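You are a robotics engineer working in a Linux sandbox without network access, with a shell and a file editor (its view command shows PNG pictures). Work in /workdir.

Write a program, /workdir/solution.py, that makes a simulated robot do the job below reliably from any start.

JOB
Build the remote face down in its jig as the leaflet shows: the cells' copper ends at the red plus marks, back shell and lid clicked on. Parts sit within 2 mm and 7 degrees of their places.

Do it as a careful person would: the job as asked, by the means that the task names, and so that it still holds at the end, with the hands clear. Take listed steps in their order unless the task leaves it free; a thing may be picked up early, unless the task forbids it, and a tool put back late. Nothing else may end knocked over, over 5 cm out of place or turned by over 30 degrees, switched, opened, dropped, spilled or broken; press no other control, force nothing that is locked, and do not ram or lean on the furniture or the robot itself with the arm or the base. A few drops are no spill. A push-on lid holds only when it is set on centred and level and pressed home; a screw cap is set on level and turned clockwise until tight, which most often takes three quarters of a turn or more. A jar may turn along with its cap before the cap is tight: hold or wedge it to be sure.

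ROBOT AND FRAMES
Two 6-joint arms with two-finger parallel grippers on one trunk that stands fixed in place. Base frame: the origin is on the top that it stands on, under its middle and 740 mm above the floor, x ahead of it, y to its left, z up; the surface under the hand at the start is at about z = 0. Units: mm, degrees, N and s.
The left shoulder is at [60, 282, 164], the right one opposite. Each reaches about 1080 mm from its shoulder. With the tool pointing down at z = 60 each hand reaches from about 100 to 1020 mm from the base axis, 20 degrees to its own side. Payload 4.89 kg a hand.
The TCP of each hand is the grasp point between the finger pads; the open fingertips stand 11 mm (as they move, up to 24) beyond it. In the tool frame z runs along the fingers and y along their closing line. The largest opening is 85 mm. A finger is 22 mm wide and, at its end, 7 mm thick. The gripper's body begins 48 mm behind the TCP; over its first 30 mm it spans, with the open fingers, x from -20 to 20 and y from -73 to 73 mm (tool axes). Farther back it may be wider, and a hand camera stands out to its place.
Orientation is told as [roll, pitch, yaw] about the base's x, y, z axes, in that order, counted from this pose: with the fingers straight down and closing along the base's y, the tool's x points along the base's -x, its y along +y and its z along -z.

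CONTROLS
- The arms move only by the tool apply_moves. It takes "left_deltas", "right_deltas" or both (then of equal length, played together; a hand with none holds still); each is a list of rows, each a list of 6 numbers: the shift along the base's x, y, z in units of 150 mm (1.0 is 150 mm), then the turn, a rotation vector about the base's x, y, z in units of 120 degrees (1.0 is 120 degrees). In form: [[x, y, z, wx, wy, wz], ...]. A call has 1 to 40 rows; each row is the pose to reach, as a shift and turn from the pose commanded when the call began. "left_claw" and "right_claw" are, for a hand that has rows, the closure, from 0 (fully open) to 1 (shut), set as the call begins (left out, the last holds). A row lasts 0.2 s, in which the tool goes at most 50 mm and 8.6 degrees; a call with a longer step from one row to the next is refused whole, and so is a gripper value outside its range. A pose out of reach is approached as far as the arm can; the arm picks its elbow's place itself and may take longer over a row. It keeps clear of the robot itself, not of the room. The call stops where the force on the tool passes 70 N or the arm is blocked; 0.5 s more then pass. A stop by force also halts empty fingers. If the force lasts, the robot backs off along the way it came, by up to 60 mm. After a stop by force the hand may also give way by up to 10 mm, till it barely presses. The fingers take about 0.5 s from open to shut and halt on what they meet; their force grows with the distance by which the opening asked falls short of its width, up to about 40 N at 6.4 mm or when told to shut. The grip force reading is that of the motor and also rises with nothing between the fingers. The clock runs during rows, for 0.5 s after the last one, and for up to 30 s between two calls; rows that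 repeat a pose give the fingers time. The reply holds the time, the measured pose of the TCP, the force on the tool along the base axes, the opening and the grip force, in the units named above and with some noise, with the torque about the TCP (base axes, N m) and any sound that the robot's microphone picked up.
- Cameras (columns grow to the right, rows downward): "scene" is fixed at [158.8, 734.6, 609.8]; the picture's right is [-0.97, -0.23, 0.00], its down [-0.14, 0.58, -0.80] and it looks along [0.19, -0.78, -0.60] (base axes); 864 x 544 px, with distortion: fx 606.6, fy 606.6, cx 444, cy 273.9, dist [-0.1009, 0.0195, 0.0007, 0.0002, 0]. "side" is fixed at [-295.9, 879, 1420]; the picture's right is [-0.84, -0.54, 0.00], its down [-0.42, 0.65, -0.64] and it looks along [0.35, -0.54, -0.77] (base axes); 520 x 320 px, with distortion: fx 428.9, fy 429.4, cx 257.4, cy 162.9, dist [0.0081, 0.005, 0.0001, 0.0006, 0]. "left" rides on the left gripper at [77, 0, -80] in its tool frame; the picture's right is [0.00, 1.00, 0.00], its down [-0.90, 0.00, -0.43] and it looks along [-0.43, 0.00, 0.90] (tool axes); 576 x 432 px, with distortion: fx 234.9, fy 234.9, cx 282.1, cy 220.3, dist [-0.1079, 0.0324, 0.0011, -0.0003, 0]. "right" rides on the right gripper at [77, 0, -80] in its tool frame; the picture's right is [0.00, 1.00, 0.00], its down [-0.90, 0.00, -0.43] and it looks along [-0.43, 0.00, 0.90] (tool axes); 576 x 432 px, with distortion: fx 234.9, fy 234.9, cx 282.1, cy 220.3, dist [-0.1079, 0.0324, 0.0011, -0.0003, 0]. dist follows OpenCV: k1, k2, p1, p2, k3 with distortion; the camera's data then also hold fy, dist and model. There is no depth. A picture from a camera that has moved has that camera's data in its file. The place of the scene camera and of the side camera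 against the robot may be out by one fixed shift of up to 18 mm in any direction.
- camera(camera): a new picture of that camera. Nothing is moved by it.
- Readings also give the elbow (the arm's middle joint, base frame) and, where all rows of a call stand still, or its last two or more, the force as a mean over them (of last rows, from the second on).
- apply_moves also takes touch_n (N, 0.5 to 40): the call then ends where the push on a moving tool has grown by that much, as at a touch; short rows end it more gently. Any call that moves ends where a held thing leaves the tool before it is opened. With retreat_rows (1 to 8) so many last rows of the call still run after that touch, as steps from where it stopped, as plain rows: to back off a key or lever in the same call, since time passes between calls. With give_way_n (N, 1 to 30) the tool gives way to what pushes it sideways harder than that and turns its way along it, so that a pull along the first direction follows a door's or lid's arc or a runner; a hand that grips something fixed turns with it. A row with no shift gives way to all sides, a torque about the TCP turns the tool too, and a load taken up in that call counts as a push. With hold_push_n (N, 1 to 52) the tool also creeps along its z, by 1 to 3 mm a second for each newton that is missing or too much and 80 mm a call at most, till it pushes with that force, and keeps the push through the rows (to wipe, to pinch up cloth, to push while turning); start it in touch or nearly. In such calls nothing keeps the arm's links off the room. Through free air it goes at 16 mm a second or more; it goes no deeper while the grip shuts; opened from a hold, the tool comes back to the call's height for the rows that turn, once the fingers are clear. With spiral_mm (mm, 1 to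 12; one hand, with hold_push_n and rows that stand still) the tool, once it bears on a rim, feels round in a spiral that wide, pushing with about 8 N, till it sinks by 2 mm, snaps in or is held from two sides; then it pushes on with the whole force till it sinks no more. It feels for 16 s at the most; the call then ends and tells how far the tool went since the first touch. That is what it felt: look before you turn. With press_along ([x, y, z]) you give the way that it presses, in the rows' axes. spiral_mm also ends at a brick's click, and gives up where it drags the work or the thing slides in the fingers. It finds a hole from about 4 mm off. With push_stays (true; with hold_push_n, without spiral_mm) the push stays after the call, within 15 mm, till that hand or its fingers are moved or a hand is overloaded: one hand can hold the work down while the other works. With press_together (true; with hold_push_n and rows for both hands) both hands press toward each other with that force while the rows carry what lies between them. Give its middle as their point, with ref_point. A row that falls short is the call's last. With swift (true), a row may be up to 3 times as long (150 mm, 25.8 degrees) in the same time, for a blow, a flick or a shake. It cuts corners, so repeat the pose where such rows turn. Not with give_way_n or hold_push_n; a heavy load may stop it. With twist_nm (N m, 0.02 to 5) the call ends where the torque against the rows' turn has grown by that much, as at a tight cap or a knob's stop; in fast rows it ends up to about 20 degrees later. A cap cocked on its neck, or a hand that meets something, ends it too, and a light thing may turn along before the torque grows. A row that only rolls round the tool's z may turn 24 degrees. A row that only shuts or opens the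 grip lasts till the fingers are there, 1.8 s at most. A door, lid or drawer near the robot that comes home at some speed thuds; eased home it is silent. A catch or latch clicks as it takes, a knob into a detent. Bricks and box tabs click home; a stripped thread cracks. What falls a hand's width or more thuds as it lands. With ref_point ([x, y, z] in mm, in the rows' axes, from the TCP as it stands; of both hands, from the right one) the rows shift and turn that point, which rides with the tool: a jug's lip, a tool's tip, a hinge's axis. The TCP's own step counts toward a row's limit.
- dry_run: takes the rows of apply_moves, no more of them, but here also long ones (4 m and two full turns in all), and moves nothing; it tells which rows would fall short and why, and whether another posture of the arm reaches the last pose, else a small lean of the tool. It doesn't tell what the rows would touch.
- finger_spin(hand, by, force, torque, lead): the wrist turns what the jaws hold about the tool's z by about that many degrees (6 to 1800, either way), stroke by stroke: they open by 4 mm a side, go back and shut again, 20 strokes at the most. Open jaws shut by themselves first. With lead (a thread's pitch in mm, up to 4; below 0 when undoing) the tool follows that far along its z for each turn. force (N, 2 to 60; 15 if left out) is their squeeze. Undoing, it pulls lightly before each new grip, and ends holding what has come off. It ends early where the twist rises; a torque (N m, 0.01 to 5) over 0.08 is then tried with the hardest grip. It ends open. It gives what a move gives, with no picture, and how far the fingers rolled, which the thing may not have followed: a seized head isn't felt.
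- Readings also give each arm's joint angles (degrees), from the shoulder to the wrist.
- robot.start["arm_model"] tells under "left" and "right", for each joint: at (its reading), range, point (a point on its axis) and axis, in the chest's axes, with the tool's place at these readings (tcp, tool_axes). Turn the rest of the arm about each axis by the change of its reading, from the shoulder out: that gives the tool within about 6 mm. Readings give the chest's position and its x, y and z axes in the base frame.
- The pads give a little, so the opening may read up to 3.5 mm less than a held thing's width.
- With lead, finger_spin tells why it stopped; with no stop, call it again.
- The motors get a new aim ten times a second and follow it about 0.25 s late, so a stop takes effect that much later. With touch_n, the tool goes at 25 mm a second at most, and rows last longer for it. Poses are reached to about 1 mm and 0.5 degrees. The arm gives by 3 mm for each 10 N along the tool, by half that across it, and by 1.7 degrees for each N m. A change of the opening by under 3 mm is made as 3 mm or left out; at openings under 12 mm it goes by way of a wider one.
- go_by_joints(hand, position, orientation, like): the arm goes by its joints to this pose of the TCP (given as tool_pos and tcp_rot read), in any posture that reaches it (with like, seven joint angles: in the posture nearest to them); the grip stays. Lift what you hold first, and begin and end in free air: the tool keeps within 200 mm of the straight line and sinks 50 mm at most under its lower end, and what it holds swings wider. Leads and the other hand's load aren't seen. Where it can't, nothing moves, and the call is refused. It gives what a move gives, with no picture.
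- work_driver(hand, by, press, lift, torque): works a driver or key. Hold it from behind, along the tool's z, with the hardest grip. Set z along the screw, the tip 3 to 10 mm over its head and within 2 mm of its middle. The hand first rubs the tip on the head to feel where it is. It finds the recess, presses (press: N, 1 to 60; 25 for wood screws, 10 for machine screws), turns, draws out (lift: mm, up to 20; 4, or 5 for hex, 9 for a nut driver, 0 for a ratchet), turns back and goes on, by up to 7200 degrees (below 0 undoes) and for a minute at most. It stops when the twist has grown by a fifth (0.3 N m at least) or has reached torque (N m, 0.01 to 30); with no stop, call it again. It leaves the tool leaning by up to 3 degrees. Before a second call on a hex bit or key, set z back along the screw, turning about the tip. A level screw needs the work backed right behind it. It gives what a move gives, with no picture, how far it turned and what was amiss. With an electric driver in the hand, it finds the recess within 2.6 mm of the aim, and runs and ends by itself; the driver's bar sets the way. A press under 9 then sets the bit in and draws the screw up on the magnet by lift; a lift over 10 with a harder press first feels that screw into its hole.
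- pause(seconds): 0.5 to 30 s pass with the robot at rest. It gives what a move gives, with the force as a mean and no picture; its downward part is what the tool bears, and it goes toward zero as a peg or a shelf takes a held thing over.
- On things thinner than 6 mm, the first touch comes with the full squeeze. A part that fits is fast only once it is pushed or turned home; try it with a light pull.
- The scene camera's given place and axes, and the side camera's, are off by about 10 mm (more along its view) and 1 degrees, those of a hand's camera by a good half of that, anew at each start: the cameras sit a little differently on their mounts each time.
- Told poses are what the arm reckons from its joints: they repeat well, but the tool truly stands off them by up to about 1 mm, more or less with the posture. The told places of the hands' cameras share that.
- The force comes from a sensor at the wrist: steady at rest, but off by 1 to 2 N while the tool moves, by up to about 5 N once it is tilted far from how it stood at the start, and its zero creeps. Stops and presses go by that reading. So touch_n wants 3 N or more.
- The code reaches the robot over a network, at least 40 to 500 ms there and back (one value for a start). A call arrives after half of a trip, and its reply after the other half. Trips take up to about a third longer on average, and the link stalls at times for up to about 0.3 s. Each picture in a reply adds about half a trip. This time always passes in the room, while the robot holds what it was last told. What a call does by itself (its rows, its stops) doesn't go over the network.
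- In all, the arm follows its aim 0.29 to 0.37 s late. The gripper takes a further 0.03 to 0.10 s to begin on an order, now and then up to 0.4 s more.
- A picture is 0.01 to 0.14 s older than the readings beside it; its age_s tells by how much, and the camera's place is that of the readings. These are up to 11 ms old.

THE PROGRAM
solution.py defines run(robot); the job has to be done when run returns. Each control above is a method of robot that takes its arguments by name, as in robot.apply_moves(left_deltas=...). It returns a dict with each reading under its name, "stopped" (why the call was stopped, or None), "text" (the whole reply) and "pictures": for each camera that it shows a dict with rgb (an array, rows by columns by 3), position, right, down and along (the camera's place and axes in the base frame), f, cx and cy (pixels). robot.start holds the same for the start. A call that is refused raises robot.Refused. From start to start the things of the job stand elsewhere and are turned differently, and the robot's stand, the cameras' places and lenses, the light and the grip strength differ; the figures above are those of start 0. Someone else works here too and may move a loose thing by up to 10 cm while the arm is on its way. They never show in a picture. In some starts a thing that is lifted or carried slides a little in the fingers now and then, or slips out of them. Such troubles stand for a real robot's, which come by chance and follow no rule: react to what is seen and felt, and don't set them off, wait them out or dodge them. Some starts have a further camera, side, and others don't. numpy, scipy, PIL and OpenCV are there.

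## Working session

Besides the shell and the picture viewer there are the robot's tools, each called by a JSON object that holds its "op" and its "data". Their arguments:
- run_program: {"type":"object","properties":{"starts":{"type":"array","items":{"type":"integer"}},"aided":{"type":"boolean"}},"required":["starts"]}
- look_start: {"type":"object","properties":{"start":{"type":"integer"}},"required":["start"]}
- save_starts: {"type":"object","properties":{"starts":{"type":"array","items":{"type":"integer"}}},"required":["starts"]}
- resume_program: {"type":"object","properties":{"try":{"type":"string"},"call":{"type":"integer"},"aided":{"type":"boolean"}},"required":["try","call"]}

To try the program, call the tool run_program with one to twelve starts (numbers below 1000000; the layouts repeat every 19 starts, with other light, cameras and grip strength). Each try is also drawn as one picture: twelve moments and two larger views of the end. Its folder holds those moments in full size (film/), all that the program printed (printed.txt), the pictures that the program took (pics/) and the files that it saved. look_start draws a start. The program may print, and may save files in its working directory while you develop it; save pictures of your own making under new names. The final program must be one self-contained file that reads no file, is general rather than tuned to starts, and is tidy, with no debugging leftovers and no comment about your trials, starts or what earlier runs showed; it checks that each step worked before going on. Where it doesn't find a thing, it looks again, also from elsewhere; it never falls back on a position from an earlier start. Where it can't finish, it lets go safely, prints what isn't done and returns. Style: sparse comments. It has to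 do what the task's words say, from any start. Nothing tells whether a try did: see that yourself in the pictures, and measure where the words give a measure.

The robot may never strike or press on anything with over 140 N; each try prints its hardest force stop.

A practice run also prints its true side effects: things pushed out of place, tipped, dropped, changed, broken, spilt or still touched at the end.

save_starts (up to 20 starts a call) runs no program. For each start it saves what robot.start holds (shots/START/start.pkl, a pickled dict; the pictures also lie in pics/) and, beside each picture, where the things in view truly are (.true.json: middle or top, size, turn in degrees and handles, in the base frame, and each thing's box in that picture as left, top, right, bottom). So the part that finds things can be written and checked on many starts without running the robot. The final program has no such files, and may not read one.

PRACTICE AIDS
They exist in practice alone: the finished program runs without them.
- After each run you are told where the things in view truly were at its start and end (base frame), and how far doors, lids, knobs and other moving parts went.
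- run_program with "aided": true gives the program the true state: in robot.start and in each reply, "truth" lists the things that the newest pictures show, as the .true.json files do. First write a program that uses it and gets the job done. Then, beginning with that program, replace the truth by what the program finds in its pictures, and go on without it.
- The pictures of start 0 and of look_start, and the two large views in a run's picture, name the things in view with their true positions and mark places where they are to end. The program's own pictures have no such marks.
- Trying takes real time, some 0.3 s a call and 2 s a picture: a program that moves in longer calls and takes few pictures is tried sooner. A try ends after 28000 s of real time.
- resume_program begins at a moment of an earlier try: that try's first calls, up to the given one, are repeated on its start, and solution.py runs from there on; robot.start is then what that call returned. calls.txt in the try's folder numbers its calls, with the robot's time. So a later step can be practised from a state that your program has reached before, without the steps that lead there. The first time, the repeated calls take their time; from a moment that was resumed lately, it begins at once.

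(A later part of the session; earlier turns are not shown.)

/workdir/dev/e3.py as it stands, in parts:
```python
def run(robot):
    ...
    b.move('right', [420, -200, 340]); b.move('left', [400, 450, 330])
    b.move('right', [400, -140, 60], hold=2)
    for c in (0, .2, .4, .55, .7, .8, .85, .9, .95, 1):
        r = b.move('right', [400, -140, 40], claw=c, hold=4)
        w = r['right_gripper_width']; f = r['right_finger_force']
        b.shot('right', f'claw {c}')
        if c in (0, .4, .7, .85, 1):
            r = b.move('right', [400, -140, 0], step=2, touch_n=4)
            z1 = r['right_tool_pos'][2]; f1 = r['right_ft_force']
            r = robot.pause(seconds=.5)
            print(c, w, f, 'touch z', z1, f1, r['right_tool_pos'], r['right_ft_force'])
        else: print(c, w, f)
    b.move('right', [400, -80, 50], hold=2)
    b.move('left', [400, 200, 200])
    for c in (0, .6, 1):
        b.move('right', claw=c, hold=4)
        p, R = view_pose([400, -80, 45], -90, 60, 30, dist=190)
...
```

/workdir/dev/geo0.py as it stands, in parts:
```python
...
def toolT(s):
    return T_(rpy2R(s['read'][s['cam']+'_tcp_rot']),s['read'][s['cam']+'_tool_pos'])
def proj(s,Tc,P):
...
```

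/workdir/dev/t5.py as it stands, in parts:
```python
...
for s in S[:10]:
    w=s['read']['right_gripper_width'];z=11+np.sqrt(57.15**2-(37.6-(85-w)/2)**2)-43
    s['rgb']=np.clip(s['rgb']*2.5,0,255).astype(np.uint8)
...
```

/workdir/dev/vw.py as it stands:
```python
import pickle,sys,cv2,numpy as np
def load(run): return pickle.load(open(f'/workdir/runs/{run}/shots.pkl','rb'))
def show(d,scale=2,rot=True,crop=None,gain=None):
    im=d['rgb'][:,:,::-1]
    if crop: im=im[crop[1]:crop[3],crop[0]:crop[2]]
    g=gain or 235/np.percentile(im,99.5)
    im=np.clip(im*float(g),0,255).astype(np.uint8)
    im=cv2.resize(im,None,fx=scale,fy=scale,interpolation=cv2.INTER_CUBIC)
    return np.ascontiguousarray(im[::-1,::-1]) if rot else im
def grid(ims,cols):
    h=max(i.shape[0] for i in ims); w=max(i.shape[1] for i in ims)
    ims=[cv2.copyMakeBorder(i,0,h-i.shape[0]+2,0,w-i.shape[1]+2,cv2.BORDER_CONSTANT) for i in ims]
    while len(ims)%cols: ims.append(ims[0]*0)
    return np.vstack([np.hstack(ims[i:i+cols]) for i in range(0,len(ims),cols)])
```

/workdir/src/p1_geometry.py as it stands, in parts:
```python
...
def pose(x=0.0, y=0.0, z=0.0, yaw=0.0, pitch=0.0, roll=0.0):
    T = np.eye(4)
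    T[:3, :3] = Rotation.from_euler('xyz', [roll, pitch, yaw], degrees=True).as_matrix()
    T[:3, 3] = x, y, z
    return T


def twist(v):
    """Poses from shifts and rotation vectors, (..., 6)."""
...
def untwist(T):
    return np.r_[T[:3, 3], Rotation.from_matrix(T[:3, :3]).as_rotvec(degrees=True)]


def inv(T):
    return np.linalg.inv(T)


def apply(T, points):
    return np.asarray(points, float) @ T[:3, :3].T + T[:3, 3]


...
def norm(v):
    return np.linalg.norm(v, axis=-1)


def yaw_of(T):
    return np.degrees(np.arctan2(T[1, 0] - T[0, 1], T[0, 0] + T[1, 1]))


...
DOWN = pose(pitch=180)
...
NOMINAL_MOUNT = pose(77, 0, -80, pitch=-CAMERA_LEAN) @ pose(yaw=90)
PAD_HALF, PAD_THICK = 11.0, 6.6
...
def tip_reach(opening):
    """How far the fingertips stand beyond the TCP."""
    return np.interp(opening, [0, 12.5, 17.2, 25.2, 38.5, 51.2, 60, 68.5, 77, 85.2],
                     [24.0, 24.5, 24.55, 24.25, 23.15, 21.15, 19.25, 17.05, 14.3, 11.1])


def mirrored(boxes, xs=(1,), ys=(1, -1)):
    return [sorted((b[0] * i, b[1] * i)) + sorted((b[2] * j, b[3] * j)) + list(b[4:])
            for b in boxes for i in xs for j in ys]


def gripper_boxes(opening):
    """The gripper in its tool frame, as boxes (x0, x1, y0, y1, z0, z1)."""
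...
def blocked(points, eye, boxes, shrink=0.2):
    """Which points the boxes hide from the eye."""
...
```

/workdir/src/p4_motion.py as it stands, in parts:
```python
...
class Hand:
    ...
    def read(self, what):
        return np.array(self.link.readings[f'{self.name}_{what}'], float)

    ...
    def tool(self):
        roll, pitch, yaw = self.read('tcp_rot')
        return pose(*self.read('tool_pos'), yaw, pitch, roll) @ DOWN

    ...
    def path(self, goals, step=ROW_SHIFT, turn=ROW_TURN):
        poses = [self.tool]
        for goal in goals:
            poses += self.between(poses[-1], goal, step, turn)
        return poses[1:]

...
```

View /workdir/tmp/a.png

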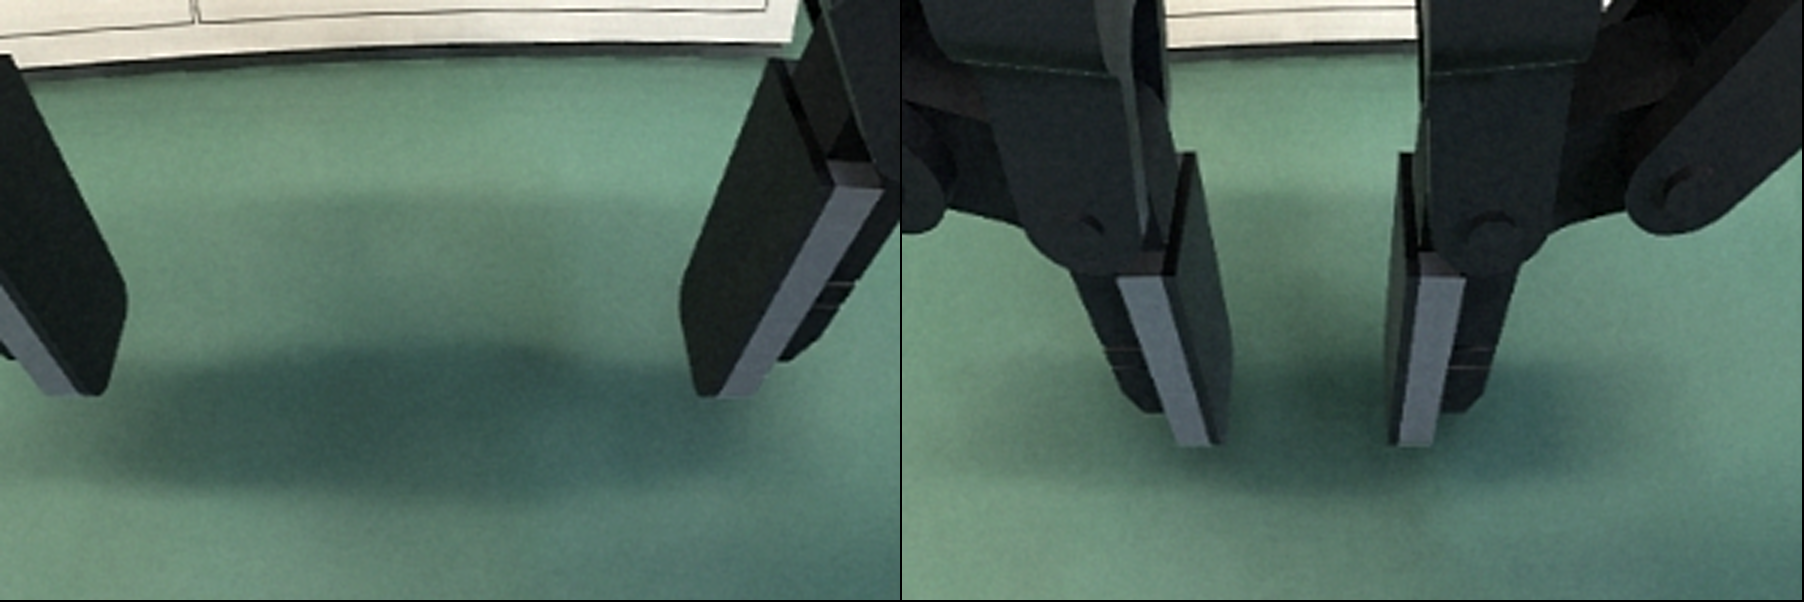

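```bash
cd /workdir && cat > src/p2_models.py <<'E'


# ---------------------------------------------------------------- models of the parts
# A part's x axis points to the remote's infrared end, its z axis up as it lies in the jig.

def line(a, b, gap=0.0, radius=0.0):
    """Edge samples: point, direction, facing normal, and the radius of a round outline."""
    a, b = np.array(a, float), np.array(b, float)
    length = norm(b - a)
    n = int(np.clip((length - 2 * gap) / 1.3, 1, 36))
    t = gap + (np.arange(n) + 0.5) / n * (length - 2 * gap)
    return [np.r_[a + s * (b - a) / length, (b - a) / length, 0, 0, 0, radius] for s in t]


def rectangle(x, y, z, half_x, half_y, gap=0.6):
    corners = [(x + i * half_x, y + j * half_y, z) for i, j in ((1, 1), (-1, 1), (-1, -1), (1, -1))]
    return [e for k in range(4) for e in line(corners[k - 1], corners[k], gap)]


def uprights(x0, x1, half_y, z0, z1):
    return [e for x in (x0, x1) for y in (-half_y, half_y) for e in line((x, y, z0), (x, y, z1), 0.8)]


def circle(x, y, z, radius, n=8):
    return [np.r_[x + radius * c, y + radius * s, z, -s, c, 0, 0, 0, 0, 0] for c, s in compass(n)]


def hoop(x, radius):
    return [np.r_[x, radius * c, radius * s, 0, -s, c, 0, c, s, 0] for c, s in compass(20)]


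def compass(n):
    angles = np.arange(n) * 2 * np.pi / n
    return np.c_[np.cos(angles), np.sin(angles)]


def both_sides(edges, xs=(1,)):
    return [e * np.r_[[i, j, 1] * 3, 1] for e in edges for i in xs for j in (1, -1)]


def plus_mark(x, y, z):
    arm = both_sides(line((1.2, 0.6, 0), (2.9, 0.6, 0)) + line((0.6, 1.2, 0), (0.6, 2.9, 0)), (1, -1))
    return [e + np.r_[x, y, z, np.zeros(7)] for e in arm * 3]


def patch(x0, x1, y0, y1, z, nx=3, ny=3):
    return [(x, y, z) for x in np.linspace(x0, x1, nx) for y in np.linspace(y0, y1, ny)]


def outline(colour, x0, x1, half_y, z0, z1, margin, weight=1.0):
    """Probes that expect the colour just inside a box's outline and not just outside it."""
    def ring(m, z):
        return (patch(x0 - m, x1 + m, -half_y - m, half_y + m, z, 7, 2)
                + patch(x0 - m, x1 + m, -half_y - m, half_y + m, z, 2, 7))
    return [(colour, weight, ring(-margin, z1)), (colour, -weight, ring(margin, z1), ring(margin, z0))]


class Model:
    """Edges for exact fits, boxes for hiding and collisions, colour probes for searches.

    A probe is (colour, weight, points[, points]); of paired points the poorer match counts.
    """

    def __init__(self, name, edges, boxes, probes=(), symmetric=False):
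        self.name, self.symmetric = name, symmetric
        self.edges = np.array(edges, float).reshape(-1, 10)
        self.boxes = np.array(boxes, float).reshape(-1, 6)
        self.probes = [(p[0], p[1], np.array(p[2:], float)) for p in probes]
        self.low, self.high = self.boxes[:, 0::2].min(0), self.boxes[:, 1::2].max(0)
        self.middle = (self.low + self.high) / 2

    def corners(self):
        return np.array(list(itertools.product(*zip(self.low, self.high))))


KEYS = [((i - 1.5) * 12.5, (j - 1) * 12.5) for i in range(4) for j in range(3)]

JIG = Model(
    'front shell',
    both_sides(line((61, 32.75, 13), (84, 32.75, 13), 0.6) + line((84, 13.7, 13), (84, 32.75, 13), 0.6)
               + line((61, 25.6, 13), (61, 32.75, 13), 0.6) + line((77, 13.7, 13), (84, 13.7, 13), 0.6)
               + line((84, 13.7, 4.6), (84, 32.75, 4.6), 0.6) + line((61, 25.6, 4.6), (61, 32.75, 4.6), 0.6)
               + uprights(61, 84, 32.75, 4.6, 13), (1, -1))
    + rectangle(0, 0, 4.6, 104.5, 34.2, 2)
    + [e for x, y in KEYS for e in rectangle(x - 31.2, y, 11, 3.5, 5, 2)]
    + rectangle(9, 0, 11, 4.8, 11.3, 2) + rectangle(45, 0, 11, 15.4, 14.4, 2),
    [[-104.5, 104.5, -34.2, 34.2, 0, 4.6], [-76.4, 76.4, -25.2, 25.2, 9, 11]]
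    + mirrored([[61, 84, 25.3, 32.75, 4.6, 13], [76.8, 84, 13.7, 32.75, 4.6, 13]], (1, -1))
    + mirrored([[-76.4, 76.4, 23.2, 25.2, 9, 16], [74.5, 76.4, 8.3, 25.2, 9, 16], [-76.4, -74.5, -1, 25.2, 9, 16],
                [24.7, 65.3, 17.3, 19.3, 9, 14], [24.7, 26.7, -1, 19.3, 9, 14], [63.3, 65.3, -1, 19.3, 9, 14],
                [69.3, 71.3, 5, 13.4, 9, 16], [18, 23, 10.5, 15.5, 9, 16.1], [-65.5, -60.5, 9.5, 14.5, 9, 16.1]]),
    [('navy', 2, [(i * x, j * y, 13) for i in (1, -1) for j in (1, -1)
                  for x, y in ((64, 29), (70, 29), (76, 29), (81, 29), (80.5, 22), (80.5, 16.5))]),
     ('navy', -1, [(i * x, j * y, 13) for i in (1, -1) for j in (1, -1) for x, y in ((54, 29), (92, 22), (70, 19), (81, 5))]),
     ('pale', 1, patch(-60, 14, -19, 19, 11, 8, 2) + [(x - 25, y, 11) for x, y in KEYS]),
     ('pale', -0.7, [(x - 31.2, y, 11) for x, y in KEYS])])

DISPLAY = Model(
    'display', rectangle(0, 0, 4.3, 18, 17) + rectangle(0, 0, 0, 18, 17) + rectangle(-15.25, 0, 4.8, 1.75, 14),
    [[-18, 18, -17, 17, 0, 4.3]],
    outline('grey', -18, 18, 17, 0, 4.3, 2.5, 0.5)[1:]
    + [('pink', 1, patch(-15.2, -15.2, -12.5, 12.5, 4.6, 1, 8)),
       ('grey', 1, patch(-10, 15.5, -14.5, 14.5, 4.3, 4, 4))])

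MAT = Model(
    'key mat',
    rectangle(0, 0, 3.3, 25, 19, 3) + rectangle(0, 0, 0, 25, 19, 3) + [e for x, y in KEYS for e in circle(x, y, 3.5, 1.75)],
    [[-25, 25, -19, 19, 0, 3.3], [-22, 22, -17, 17, -3, 0]],
    outline('grey', -25, 25, 19, 0, 3.3, 2.5)
    + [('grey', -1, [(x, y, 3.4) for x, y in KEYS]), ('grey', 1, patch(-12.5, 12.5, -6.25, 6.25, 3.3, 3, 2))],
    symmetric=True)

BUTTON = Model(
    'power button', rectangle(0, 0, 4, 6.4, 13.8, 2) + rectangle(0, 0, 0, 6.4, 13.8, 2) + circle(0, 0, 4.2, 1.75, 12),
    [[-6.4, 6.4, -13.8, 13.8, 0, 4], [-4.5, 4.5, -11, 11, -4, 0]],
    outline('orange', -6.4, 6.4, 13.8, 0, 4, 2) + [('orange', -0.3, [(0, 0, 4.1)])], symmetric=True)

WINDOW = Model(
    'red window',
    rectangle(-1.1, 0, 11.5, 1.2, 11) + rectangle(-1.1, 0, 0, 1.2, 11) + uprights(-2.3, 0.1, 11, 0, 11.5)
    + [e for z in (0, 11.5) for e in line((2.3, -8, z), (2.3, 8, z), 0.6)] + uprights(2.3, 2.3, 8, 0, 11.5),
    [[-2.3, 0.1, -11, 11, 0, 11.5], [-1, 2.3, -8, 8, 0, 11.5]],
    outline('red', -2.3, 2.3, 11, 0, 11.5, 1.5))

BOARD = Model(
    'circuit board',
    rectangle(0, 0, 1.6, 67, 20, 2) + rectangle(0, 0, 0, 67, 20, 2) + both_sides(rectangle(-15, 9.5, 1.8, 3.25, 3.25) * 2)
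    + circle(21.5, -13, 1.6, 1.8) + circle(-62, 12, 1.6, 1.8) + circle(3, 0, 9.6, 6, 24) + rectangle(38.5, 0, 3, 5.8, 5.8),
    [[-67, 67, -20, 20, 0, 1.6], [-2, 8, -5, 5, 1, 9.6], [32.7, 44.3, -5.8, 5.8, 1, 3]],
    outline('green', -67, 67, 20, 0, 1.6, 3)
    + [('green', -0.5, patch(-15, -15, -9.5, 9.5, 1.8, 1, 2) + patch(36, 41, -3, 3, 3, 2, 2) + [(3, 0, 9.6)]),
       ('green', 0.5, patch(15, 15, -9.5, 9.5, 1.6, 1, 2) + patch(-41, -36, -3, 3, 1.6, 2, 2))])

BACK = Model(
    'back shell',
    both_sides(line((-15.8, 25.2, 17.5), (76.4, 25.2, 17.5), 1) + line((-76.4, 25.2, 8.3), (-16, 25.2, 8.3), 1)
               + line((-76.4, 25.2, 0), (76.4, 25.2, 0), 1) + line((76.4, 0, 17.5), (76.4, 25.2, 17.5), 0.6)
               + line((-15.8, 0, 17.5), (-15.8, 25.2, 17.5), 0.6) + line((-76.4, 0, 8.3), (-76.4, 25.2, 8.3), 0.6)
               + line((-76.4, 0, 0), (-76.4, 25.2, 0), 0.6) + line((76.4, 8.3, 0), (76.4, 25.2, 0), 0.6))
    + uprights(76.4, 76.4, 25.2, 0, 17.5) + uprights(-76.4, -76.4, 25.2, 0, 8.3)
    + plus_mark(-36, 9.5, 5.1) + plus_mark(-52, -9.5, 5.1),
    [[-15.8, 76.4, -25.2, 25.2, 0, 17.5], [-76.4, 0, -25.2, 25.2, 0, 5], [-76.4, -74.4, -25.2, 25.2, 0, 8.3],
     [-21.5, -15, -23, 23, 0, 14.7], [-72, -64.3, -17, 17, 0, 10.7], [-70, 70, -23, 23, -4, 0]]
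    + mirrored([[-76.4, 0, 23.2, 25.2, 0, 8.3]]),
    outline('pale', -76.4, 76.4, 25.2, 0, 17.5, 4)[1:]
    + [('pale', 1, patch(-12, 73, -22, 22, 17.5, 7, 3) + patch(-73, -26, -21, 21, 7, 4, 2)),
       ('pale', -0.3, [(-36, 9.5, 5), (-52, -9.5, 5)]), ('pale', 0.3, [(36, -9.5, 17.5), (52, 9.5, 17.5)])])

PLATE = Model(
    'contact plate', rectangle(0, 0, 10.5, 1.5, 15) + rectangle(0, 0, 0, 1.5, 15) + uprights(-1.5, 1.5, 15, 0, 10.5),
    [[-1.5, 1.5, -15, 15, 0, 10.5]], symmetric=True)

CELL = Model(
    'cell', line((-22.25, 0, 0), (22.25, 0, 0), 1, 5.25) + line((-22.25, 0, 0), (22.25, 0, 0), 1, -5.25)
    + [e for x in (-22.25, 12.75, 21.5) for e in hoop(x, 5.25)],
    [[-22.25, 22.25, -3.6, 3.6, -3.6, 3.6], [-22.25, 22.25, -5.25, 5.25, -0.1, 0.1], [-22.25, 22.25, -0.1, 0.1, -5.25, 5.25]],
    [('black', 1, patch(-19, 9, -3.5, 3.5, 0, 7, 2)), ('copper', 1, patch(15.5, 19.5, -3, 3, 0, 2, 3)),
     ('black', -0.7, patch(-19, 9, -9, 9, 0, 7, 2) + patch(-27, -27, -3, 3, 0, 1, 4))])

LID = Model(
    'battery lid',
    rectangle(0, 0, 9.2, 30, 25.1, 1) + both_sides(line((-30, 25.1, 0), (30, 25.1, 0), 1) + line((-30, 0, 0), (-30, 25.1, 0), 1))
    + uprights(-30, 30, 25.1, 0, 9.2),
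    [[-30, 30, -25.1, 25.1, 0, 9.2], [-25, 25, -23, 23, -3.8, 0]],
    outline('blue', -30, 30, 25.1, 0, 9.2, 2.5))

LEAFLET = Model(
    'leaflet', [], [[-210, 210, -97 + 0.51 * z, 97, z, z + 53] for z in range(0, 265, 53)],
    [('pale', 1, [(x, -96 + 0.51 * z, z) for x in np.linspace(-202, 202, 9) for z in (8, 8, 60)]),
     ('pale', -1, patch(-200, 200, -106, -106, 0, 9, 1) + patch(-222, 222, -96, -92, 0, 2, 3))])


def finger_model(opening):
    y, tip = opening / 2, tip_reach(opening)
    edges = line((-PAD_HALF, y, tip - 34), (-PAD_HALF, y, tip - 4)) + line((-7, y, tip), (7, y, tip)) * 2
    return Model('fingers', both_sides(edges), gripper_boxes(opening)[:2])
E
cat > src/p3_vision.py <<'E'


# ---------------------------------------------------------------- vision

# Colours as log ratios against the table: (red / green, blue / green, brightness), and their tolerances.
COLOURS = {
    'table': ((0.0, 0.0, 0.0), (0.16, 0.16, 0.7)),
}


class View:
    """A picture of a hand camera with the hand's pose."""

    def __init__(self, picture, hand):
        self.hand, self.tool, self.opening = hand, hand.tool, hand.opening
        self.picture = picture
        self.rgb = picture['rgb'].astype(np.float32)
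        self.gripper = gripper_boxes(self.opening)
        self.likeness_maps = {}
        self.colours = None

    @property
    def camera(self):
        return self.tool @ self.hand.mount

    def project(self, points, camera=None):
        C = self.camera if camera is None else camera
        p = (points - C[:3, 3]) @ C[:3, :3]
        depth = np.maximum(p[..., 2], 1e-3)
        x, y = np.clip(p[..., 0] / depth, -2, 2), np.clip(p[..., 1] / depth, -2, 2)
        k1, k2, p1, p2, k3 = self.picture['dist']
        r = x * x + y * y
        s = 1 + r * (k1 + r * (k2 + r * k3))
        return np.stack([self.picture['f'] * (x * s + 2 * p1 * x * y + p2 * (r + 2 * x * x)) + self.picture['cx'],
                         self.picture['fy'] * (y * s + p1 * (r + 2 * y * y) + 2 * p2 * x * y) + self.picture['cy']], -1)

    def on_plane(self, pixels, z):
        p = self.picture
        K = np.array([[p['f'], 0, p['cx']], [0, p['fy'], p['cy']], [0, 0, 1]])
        flat = cv2.undistortPoints(np.array(pixels, float).reshape(-1, 1, 2), K, np.array(p['dist']))[:, 0]
        rays = np.c_[flat, np.ones(len(flat))] @ self.camera[:3, :3].T
        eye = self.camera[:3, 3]
        return eye + rays * ((eye[2] - z) / np.maximum(-rays[:, 2], 0.05))[:, None]

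    def hidden(self, points, T, boxes):
        to_local = inv(T)
        return blocked(apply(to_local, points), apply(to_local, self.camera[:3, 3]), boxes)

    def find_edges(self, model, T, reach, screens=()):
        """For the model's visible edge samples: point, nearest edge pixel, edge normal and weight."""
        point, along, facing, radius = np.split(model.edges, [3, 6, 9], axis=1)
        ray = apply(inv(T), self.camera[:3, 3]) - point
        side = np.cross(along, ray)
        point = point + radius * side / norm(side)[:, None]
        world = apply(T, point)
        pixel = self.project(world)
        tangent = self.project(apply(T, point + 0.1 * along)) - pixel
        seen = (pixel > 10).all(1) & (pixel < np.array(self.rgb.shape[1::-1]) - 10).all(1) & (norm(tangent) > 0.03)
        seen &= (facing * ray).sum(1) >= 0.25 * norm(facing) * norm(ray)
        seen &= ~self.hidden(world, T, model.boxes)
        if model.name != 'fingers':
            seen &= ~self.hidden(world, self.tool, self.gripper + [-0.7, 0.7, 0, 0, 0, 0.5])
        for other, at in screens:
            seen &= ~self.hidden(world, at, other.boxes + [-0.5, 0.5] * 3)
        point, pixel, tangent = point[seen], pixel[seen], tangent[seen]
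        if not len(point):
            return point, pixel, tangent, np.zeros(0)
        tangent /= norm(tangent)[:, None]
        normal = tangent[:, ::-1] * [1, -1]
        offsets = np.arange(-reach - 1, reach + 1.01, 0.25)
        profile = 0
        for k in (-1, 0, 1):
            at = (pixel[:, None] + normal[:, None] * offsets[:, None] + k * tangent[:, None]).astype(np.float32)
            profile = profile + cv2.remap(self.rgb, at[..., 0], at[..., 1], cv2.INTER_CUBIC) / 3
        slope = 4 * norm(ndimage.gaussian_filter1d(profile, 2.0, axis=1, order=1, mode='nearest'))
        slope /= profile.mean((1, 2))[:, None] + 0.3 * self.rgb.mean()
        inner = offsets[1:-1]
        peak = (slope[:, 1:-1] >= slope[:, :-2]) & (slope[:, 1:-1] > slope[:, 2:]) & (abs(inner) <= reach)
        merit = peak * slope[:, 1:-1] * np.exp(-0.5 * (inner / (0.6 * reach)) ** 2)
        best = merit.argmax(1) + 1
        a, b, c = (slope[np.arange(len(best)), best + k] for k in (-1, 0, 1))
        shift = offsets[best] + 0.125 * np.clip((a - c) / np.minimum(a - 2 * b + c, -1e-9), -1, 1)
        return point, pixel + normal * shift[:, None], normal, (merit.max(1) > 0) * np.clip((b - 0.03) / 0.15, 0, 1)

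    def edge_errors(self, found, T, camera=None):
        point, pixel, normal, _ = found
        return ((self.project(apply(T, point), camera) - pixel) * normal).sum(1)


def solve(errors, weights, x, spread, scale, rounds=3):
    """Robust Gauss-Newton steps with a prior around zero; returns the solution and its covariance."""
    prior = 0.5 / np.asarray(spread, float) ** 2
    for _ in range(rounds):
        e = errors(x)
        J = np.array([(errors(x + 1e-3 * d) - e) * 1e3 for d in np.eye(len(x))]).T
        w = weights / (1 + (e / scale) ** 2)
        H = J.T @ (J * w[:, None]) + np.diag(prior)
        x = x - np.linalg.solve(H, J.T @ (w * e) + prior * x)
    return x, inv(H)


def fit_edges(model, guess, views, spread, screens=(), reaches=(4, 3, 2, 1.5, 1.5), prior=None):
    """Refines a pose; also returns the share of the visible edges that lie where the model has them."""
    prior = guess if prior is None else prior
    x = untwist(inv(prior) @ guess)
    for reach in reaches:
        found = [view.find_edges(model, prior @ twist(x), reach, screens) for view in views]
        weights = np.concatenate([f[3] for f in found])
        if weights.sum() < 5:
            return guess, 0.0

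        def errors(x):
            T = prior @ twist(x)
            return np.concatenate([view.edge_errors(f, T) for view, f in zip(views, found)])
        x, _ = solve(errors, weights, x, spread, max(0.35, reach / 4))
    return prior @ twist(x), float(np.mean(weights * np.exp(-0.5 * (errors(x) / 0.5) ** 2)))


def fit_mount(hand, views, jig_poses):
    """Finds how the camera truly sits on the hand, from views of the jig and of the fingers."""
    jig = pose(*np.mean([T[:2, 3] for T in jig_poses], 0), 0, yaw_of(jig_poses[0]))
    spread = [20, 20, 0.4, 0.1, 0.1, 5, 10, 10, 10, 2, 2, 2]
    x = np.zeros(12)
    jig_edges = [view.find_edges(JIG, T, 1.5) for view, T in zip(views, jig_poses)]
    finger_edges = []
    for scale, reach in ((30, 0), (3, 0), (0.7, 3), (0.5, 2), (0.35, 1.5), (0.35, 1.5)):
        if reach:
            jig_edges = [view.find_edges(JIG, jig @ twist(x[:6]), reach) for view in views]
            finger_edges = [view.find_edges(finger_model(view.opening), view.tool, reach) for view in views]

        def errors(x):
            T, mount = jig @ twist(x[:6]), NOMINAL_MOUNT @ twist(x[6:])
            return np.concatenate([v.edge_errors(f, T, v.tool @ mount) for v, f in zip(views, jig_edges)]
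                                  + [v.edge_errors(f, v.tool, v.tool @ mount) for v, f in zip(views, finger_edges)])
        weights = np.concatenate([f[3] for f in jig_edges + finger_edges])
        x, _ = solve(errors, weights, x, spread, scale)
        hand.mount = NOMINAL_MOUNT @ twist(x[6:])
    return jig @ twist(x[:6]), float(np.mean(weights * np.exp(-0.5 * (errors(x) / 0.5) ** 2)))
E
cat > dev/dv.py <<'E'
"""offline helpers on top of src"""
import sys,pickle,os
sys.path.insert(0,'/workdir/dev')
for f in ('p1_geometry','p2_models','p3_vision','p4_motion'):
    exec(compile(open(f'/workdir/src/{f}.py').read(),f,'exec'))
from vw import grid
np.set_printoptions(precision=2,suppress=True,linewidth=170)
class FakeHand:
    def __init__(s,name,mount=None): s.name=name; s.mount=NOMINAL_MOUNT.copy() if mount is None else mount
def oldview(s,hands):
    h=hands[s['cam']]; r=s['read']; ro,pi,ya=r[s['cam']+'_tcp_rot']
    h.tool=pose(*r[s['cam']+'_tool_pos'],ya,pi,ro)@DOWN; h.opening=r[s['cam']+'_gripper_width']
    v=View(s,h); v.tag=s['tag']; return v
def overlay(v,items,half=None,size=420,label='',centre=None,edges=True):
    m,T=items[0]; c=v.project(apply(T,m.middle if centre is None else centre))
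    if half is None: half=int(np.abs(v.project(apply(T,m.corners()))-c).max()*1.15+8)
    k=size/(2*half); M=np.array([[k,0,size/2-k*c[0]],[0,k,size*.4-k*c[1]]])
    im=cv2.warpAffine(v.rgb[:,:,::-1],M,(size,int(size*.8)),flags=cv2.INTER_CUBIC)
    im=np.clip(im*235/max(np.percentile(im,99.5),40),0,255).astype(np.uint8).copy()
    for m,T in items if edges else ():
        if not len(m.edges): continue
        f=v.find_edges(m,T,1.5)
        for q,w in zip(v.project(apply(T,f[0])),f[3]):
            x,y=np.round(q*k+M[:,2]).astype(int); cv2.circle(im,(x,y),1,(0,255,255) if w>.3 else (255,0,255),-1)
    im=np.ascontiguousarray(im[::-1,::-1]); cv2.putText(im,label,(3,14),0,0.45,(255,255,255),2);cv2.putText(im,label,(3,14),0,0.45,(0,0,0),1)
    return im
def desc(T):
    e=Rotation.from_matrix(T[:3,:3]).as_euler('xyz',degrees=True); return f'{T[0,3]:.2f} {T[1,3]:.2f} {T[2,3]:.2f} r{e[0]:.1f} p{e[1]:.1f} y{e[2]:.1f}'
E
cat > dev/t7.py <<'E'
from dv import *
import time
S=pickle.load(open('../runs/005_start0/shots.pkl','rb'))
H={'right':FakeHand('right',NOMINAL_MOUNT@twist([-5.3,2.3,12.4,0,-.85,-.1])),'left':FakeHand('left',NOMINAL_MOUNT@twist([1.35,1.7,-7.9,-.36,-.15,0]))}
V=[oldview(s,H) for s in S]
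# told camera vs tool reading
d=[untwist(inv(v.tool@NOMINAL_MOUNT)@np.r_[np.c_[np.array([v.picture[k] for k in('right','down','along')]).T,v.picture['position']],[[0,0,0,1]]]) for v in V]
print(np.mean(d[:70],0),np.std(d[:70],0),np.mean(d[73:],0),np.std(d[73:],0))
J=pose(278,-45,0,-90)
for idx in ([7,0,12],[7,5,11],[22,15,27],[7,3,9],[7,0,12,8],list(range(30))):
    H['right'].mount=NOMINAL_MOUNT@twist([-5.3,2.3,12.4,0,-.85,-.1])
    vs=[V[i] for i in idx]; Ts=[fit_edges(JIG,J,[v],[5]*3+[2]*3)[0] for v in vs]
    t=time.time();Jf,q=fit_mount(H['right'],vs,Ts)
    print(idx[:4],desc(Jf),round(q,2),untwist(inv(NOMINAL_MOUNT)@H['right'].mount),round(time.time()-t,2))
E
cd dev && python t7.py
```

```text
[-0.07  0.24 -0.32  0.03 -0.    0.02] [0.23 0.27 0.19 0.04 0.04 0.03] [-0.23 -0.27  0.26  0.03 -0.01  0.02] [0.48 0.49 0.34 0.04 0.04 0.04]
[7, 0, 12] 278.55 -44.94 0.34 r-0.0 p-0.0 y-90.3 0.84 [-4.73  2.49 12.45  0.14 -1.11  0.14] 0.3
[7, 5, 11] 278.24 -44.90 0.69 r-0.1 p0.0 y-90.2 0.83 [-5.24  2.58 12.32  0.14 -0.89  0.03] 0.28
[22, 15, 27] 278.17 -44.86 0.42 r0.0 p-0.1 y-90.1 0.83 [-5.27  2.53 12.42  0.13 -0.89  0.01] 0.2
[7, 3, 9] 278.59 -44.96 0.48 r0.1 p0.0 y-90.2 0.86 [-5.17  2.09 12.71 -0.15 -0.91  0.05] 0.21
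[7, 0, 12, 8] 278.41 -44.94 0.36 r-0.1 p0.0 y-90.1 0.84 [-5.15  2.57 12.45  0.16 -0.96 -0.02] 0.27
[0, 1, 2, 3] 278.24 -44.95 0.50 r-0.0 p0.0 y-90.1 0.8 [-5.37  2.43 12.41  0.08 -0.86 -0.05] 2.02
```

```bash
cd /workdir/dev && cat > t7.py <<'E'
from dv import *
S=pickle.load(open('../runs/005_start0/shots.pkl','rb'))
H={'right':FakeHand('right',NOMINAL_MOUNT@twist([-5.3,2.4,12.4,0.08,-.86,-.05])),'left':FakeHand('left',NOMINAL_MOUNT@twist([1.35,1.7,-7.9,-.36,-.15,0]))}
V=[oldview(s,H) for s in S]
import json,glob
D={}
for f in glob.glob('../shots/0/pics/*.true.json'):
    for x in json.load(open(f))['things']: D[x['name']+str(x['centre'][1] if 'cell' in x['name'] else '')]=x
ims=[]
for name,m,idx,pairs in (('display',DISPLAY,range(96,102),[(0,1),(2,3),(4,5)]),('key mat',MAT,range(102,106),[(0,1),(2,3)]),('orange power button',BUTTON,[103,104,105,106],[(0,1),(2,3)]),('red window',WINDOW,range(73,83),[(0,1),(2,3),(4,5),(6,7),(8,9)]),
   ('circuit board',BOARD,range(83,96),[(0,1),(4,5),(6,7),(10,11)]),('back shell',BACK,range(42,62),[(0,1),(4,5),(6,7),(10,11)]),('contact plate',PLATE,range(30,42),[(0,1),(2,3),(4,5),(6,7),(8,9)]),('small black cell-332.0',CELL,[62,63,64],[(0,1),(1,2)]),('battery lid',LID,range(65,73),[(0,1),(2,3),(4,5),(6,7)])):
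    t=D[name]; G=pose(*t['centre'],t['yaw'])@pose(*-m.middle); vs=[V[i] for i in idx]
    if m is LID:
        c=vs[0].on_plane(np.argwhere((vs[0].rgb[...,2]>1.3*vs[0].rgb[...,0])&(vs[0].rgb[...,2]>1.15*vs[0].rgb[...,1])&(vs[0].rgb[...,2]>100))[::20,::-1],13); (x,y),wh,a=cv2.minAreaRect(c[:,:2].astype(np.float32)); print(x,y,wh,a); G=pose(x,y,3.8,t['yaw'])
    T,q=fit_edges(m,G,vs,[3,3,3,3,3,5],reaches=(6,5,4,3,2,1.5,1.5)); print(name,desc(G),'->',desc(T),round(q,2))
    for p in pairs:
        U,q=fit_edges(m,T,[vs[i] for i in p],[3,3,3,1,1,5]); print('    ',untwist(inv(T)@U),round(q,2))
    ims.append(overlay(vs[1],[(m,T)],label=name,size=500))
cv2.imwrite('../tmp/a.png',grid(ims,3))
E
python t7.py
```

```text
display 301.00 211.00 16.85 r0.0 p0.0 y-56.0 -> 301.18 210.95 17.45 r0.5 p-0.4 y-55.5 0.56
     [-0.2   0.16  0.39 -1.19  0.03 -0.08] 0.67
     [-0.4  -0.2   2.61 -0.06  0.83  0.12] 0.75
     [ 0.02  0.04 -0.04  0.75  0.36 -0.02] 0.61
key mat 258.00 274.00 19.85 r0.0 p0.0 y-56.0 -> 257.25 274.31 20.06 r-0.9 p-0.1 y-55.5 0.78
     [-0.02 -0.11  0.61  0.82 -0.26 -0.08] 0.82
     [-0.01  0.08  0.02 -0.01  0.13 -0.  ] 0.8
orange power button 221.00 328.00 21.00 r0.0 p0.0 y-56.0 -> 219.99 328.43 20.55 r-2.2 p0.9 y-54.8 0.59
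     [ 0.22 -0.07  0.6  -0.02  0.04 -0.16] 0.73
     [ 0.86  2.09  1.35  1.15 -0.23 -0.18] 0.81
red window 440.00 88.00 0.25 r0.0 p0.0 y-94.0 -> 440.08 87.49 0.42 r0.0 p-0.3 y-93.6 0.63
     [-0.03 -0.03  0.31 -0.26 -0.75 -0.56] 0.72
     [ 0.35  0.21  0.04 -0.12 -1.08 -0.17] 0.61
     [-0.13  0.45 -0.44  0.1  -0.1   0.17] 0.74
     [ 0.09 -0.12 -0.28 -0.04 -0.18 -0.62] 0.62
     [ 0.02 -0.09 -0.   -0.05  0.17 -0.16] 0.66
circuit board 345.00 280.00 17.20 r0.0 p0.0 y-56.0 -> 344.08 280.62 17.24 r-0.2 p-0.2 y-55.5 0.55
     [ 0.47 -0.19  0.69  0.34  0.29  0.01] 0.62
     [ 0.16  0.01  0.05  0.98 -0.25 -0.12] 0.56
     [-0.16  0.01  0.52  0.57 -0.08  0.01] 0.65
     [-0.23  0.24  0.81 -0.41  0.08  0.03] 0.69
back shell 288.00 -298.00 12.25 r0.0 p0.0 y-83.0 -> 288.64 -298.31 12.17 r0.1 p-0.1 y-83.4 0.78
     [-0.11 -0.13  0.13  0.05  0.02 -0.05] 0.86
     [-0.06 -0.11  0.11  0.    0.06  0.03] 0.87
     [-0.16 -0.01  0.1  -0.3   0.14  0.13] 0.77
     [ 0.14  0.02 -0.04 -0.21 -0.    0.01] 0.86
contact plate 140.00 -91.00 -0.25 r0.0 p0.0 y159.0 -> 140.05 -91.03 -0.51 r2.0 p-3.4 y159.2 0.41
     [-1.26  1.35 -0.18 -0.29  3.88  0.13] 0.49
     [-0.92  0.04 -2.13 -0.36  0.35 -0.82] 0.46
     [-0.48 -0.47 -1.3   0.25  1.22  0.58] 0.37
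     [ 0.02 -3.09 -3.75  0.    0.15 -1.16] 0.53
     [ 0.05 -0.02  0.47 -0.36 -0.92  0.49] 0.49
small black cell-332.0 216.00 -332.00 19.00 r0.0 p0.0 y-83.0 -> 216.53 -331.57 17.36 r0.0 p-4.3 y-84.0 0.62
     [-0.03  0.07 -0.22  0.    0.01  0.  ] 0.63
     [-0.08 -0.23 -0.57  0.    0.01  0.13] 0.66
419.6664123535156 -488.5040283203125 (58.15780258178711, 48.88045883178711) 14.33461856842041
battery lid 419.67 -488.50 3.80 r0.0 p0.0 y-156.0 -> 419.81 -488.79 3.36 r0.1 p0.2 y-165.8 0.76
     [-0.16  0.15  0.16  0.03 -0.15  0.09] 0.8
     [ 0.3  -0.04  0.2  -0.55  0.24  0.05] 0.78
     [ 0.06 -0.04  0.16  0.36 -0.33 -0.13] 0.9
     [-0.03 -0.35  0.17  0.09 -0.23 -0.11] 0.91
```

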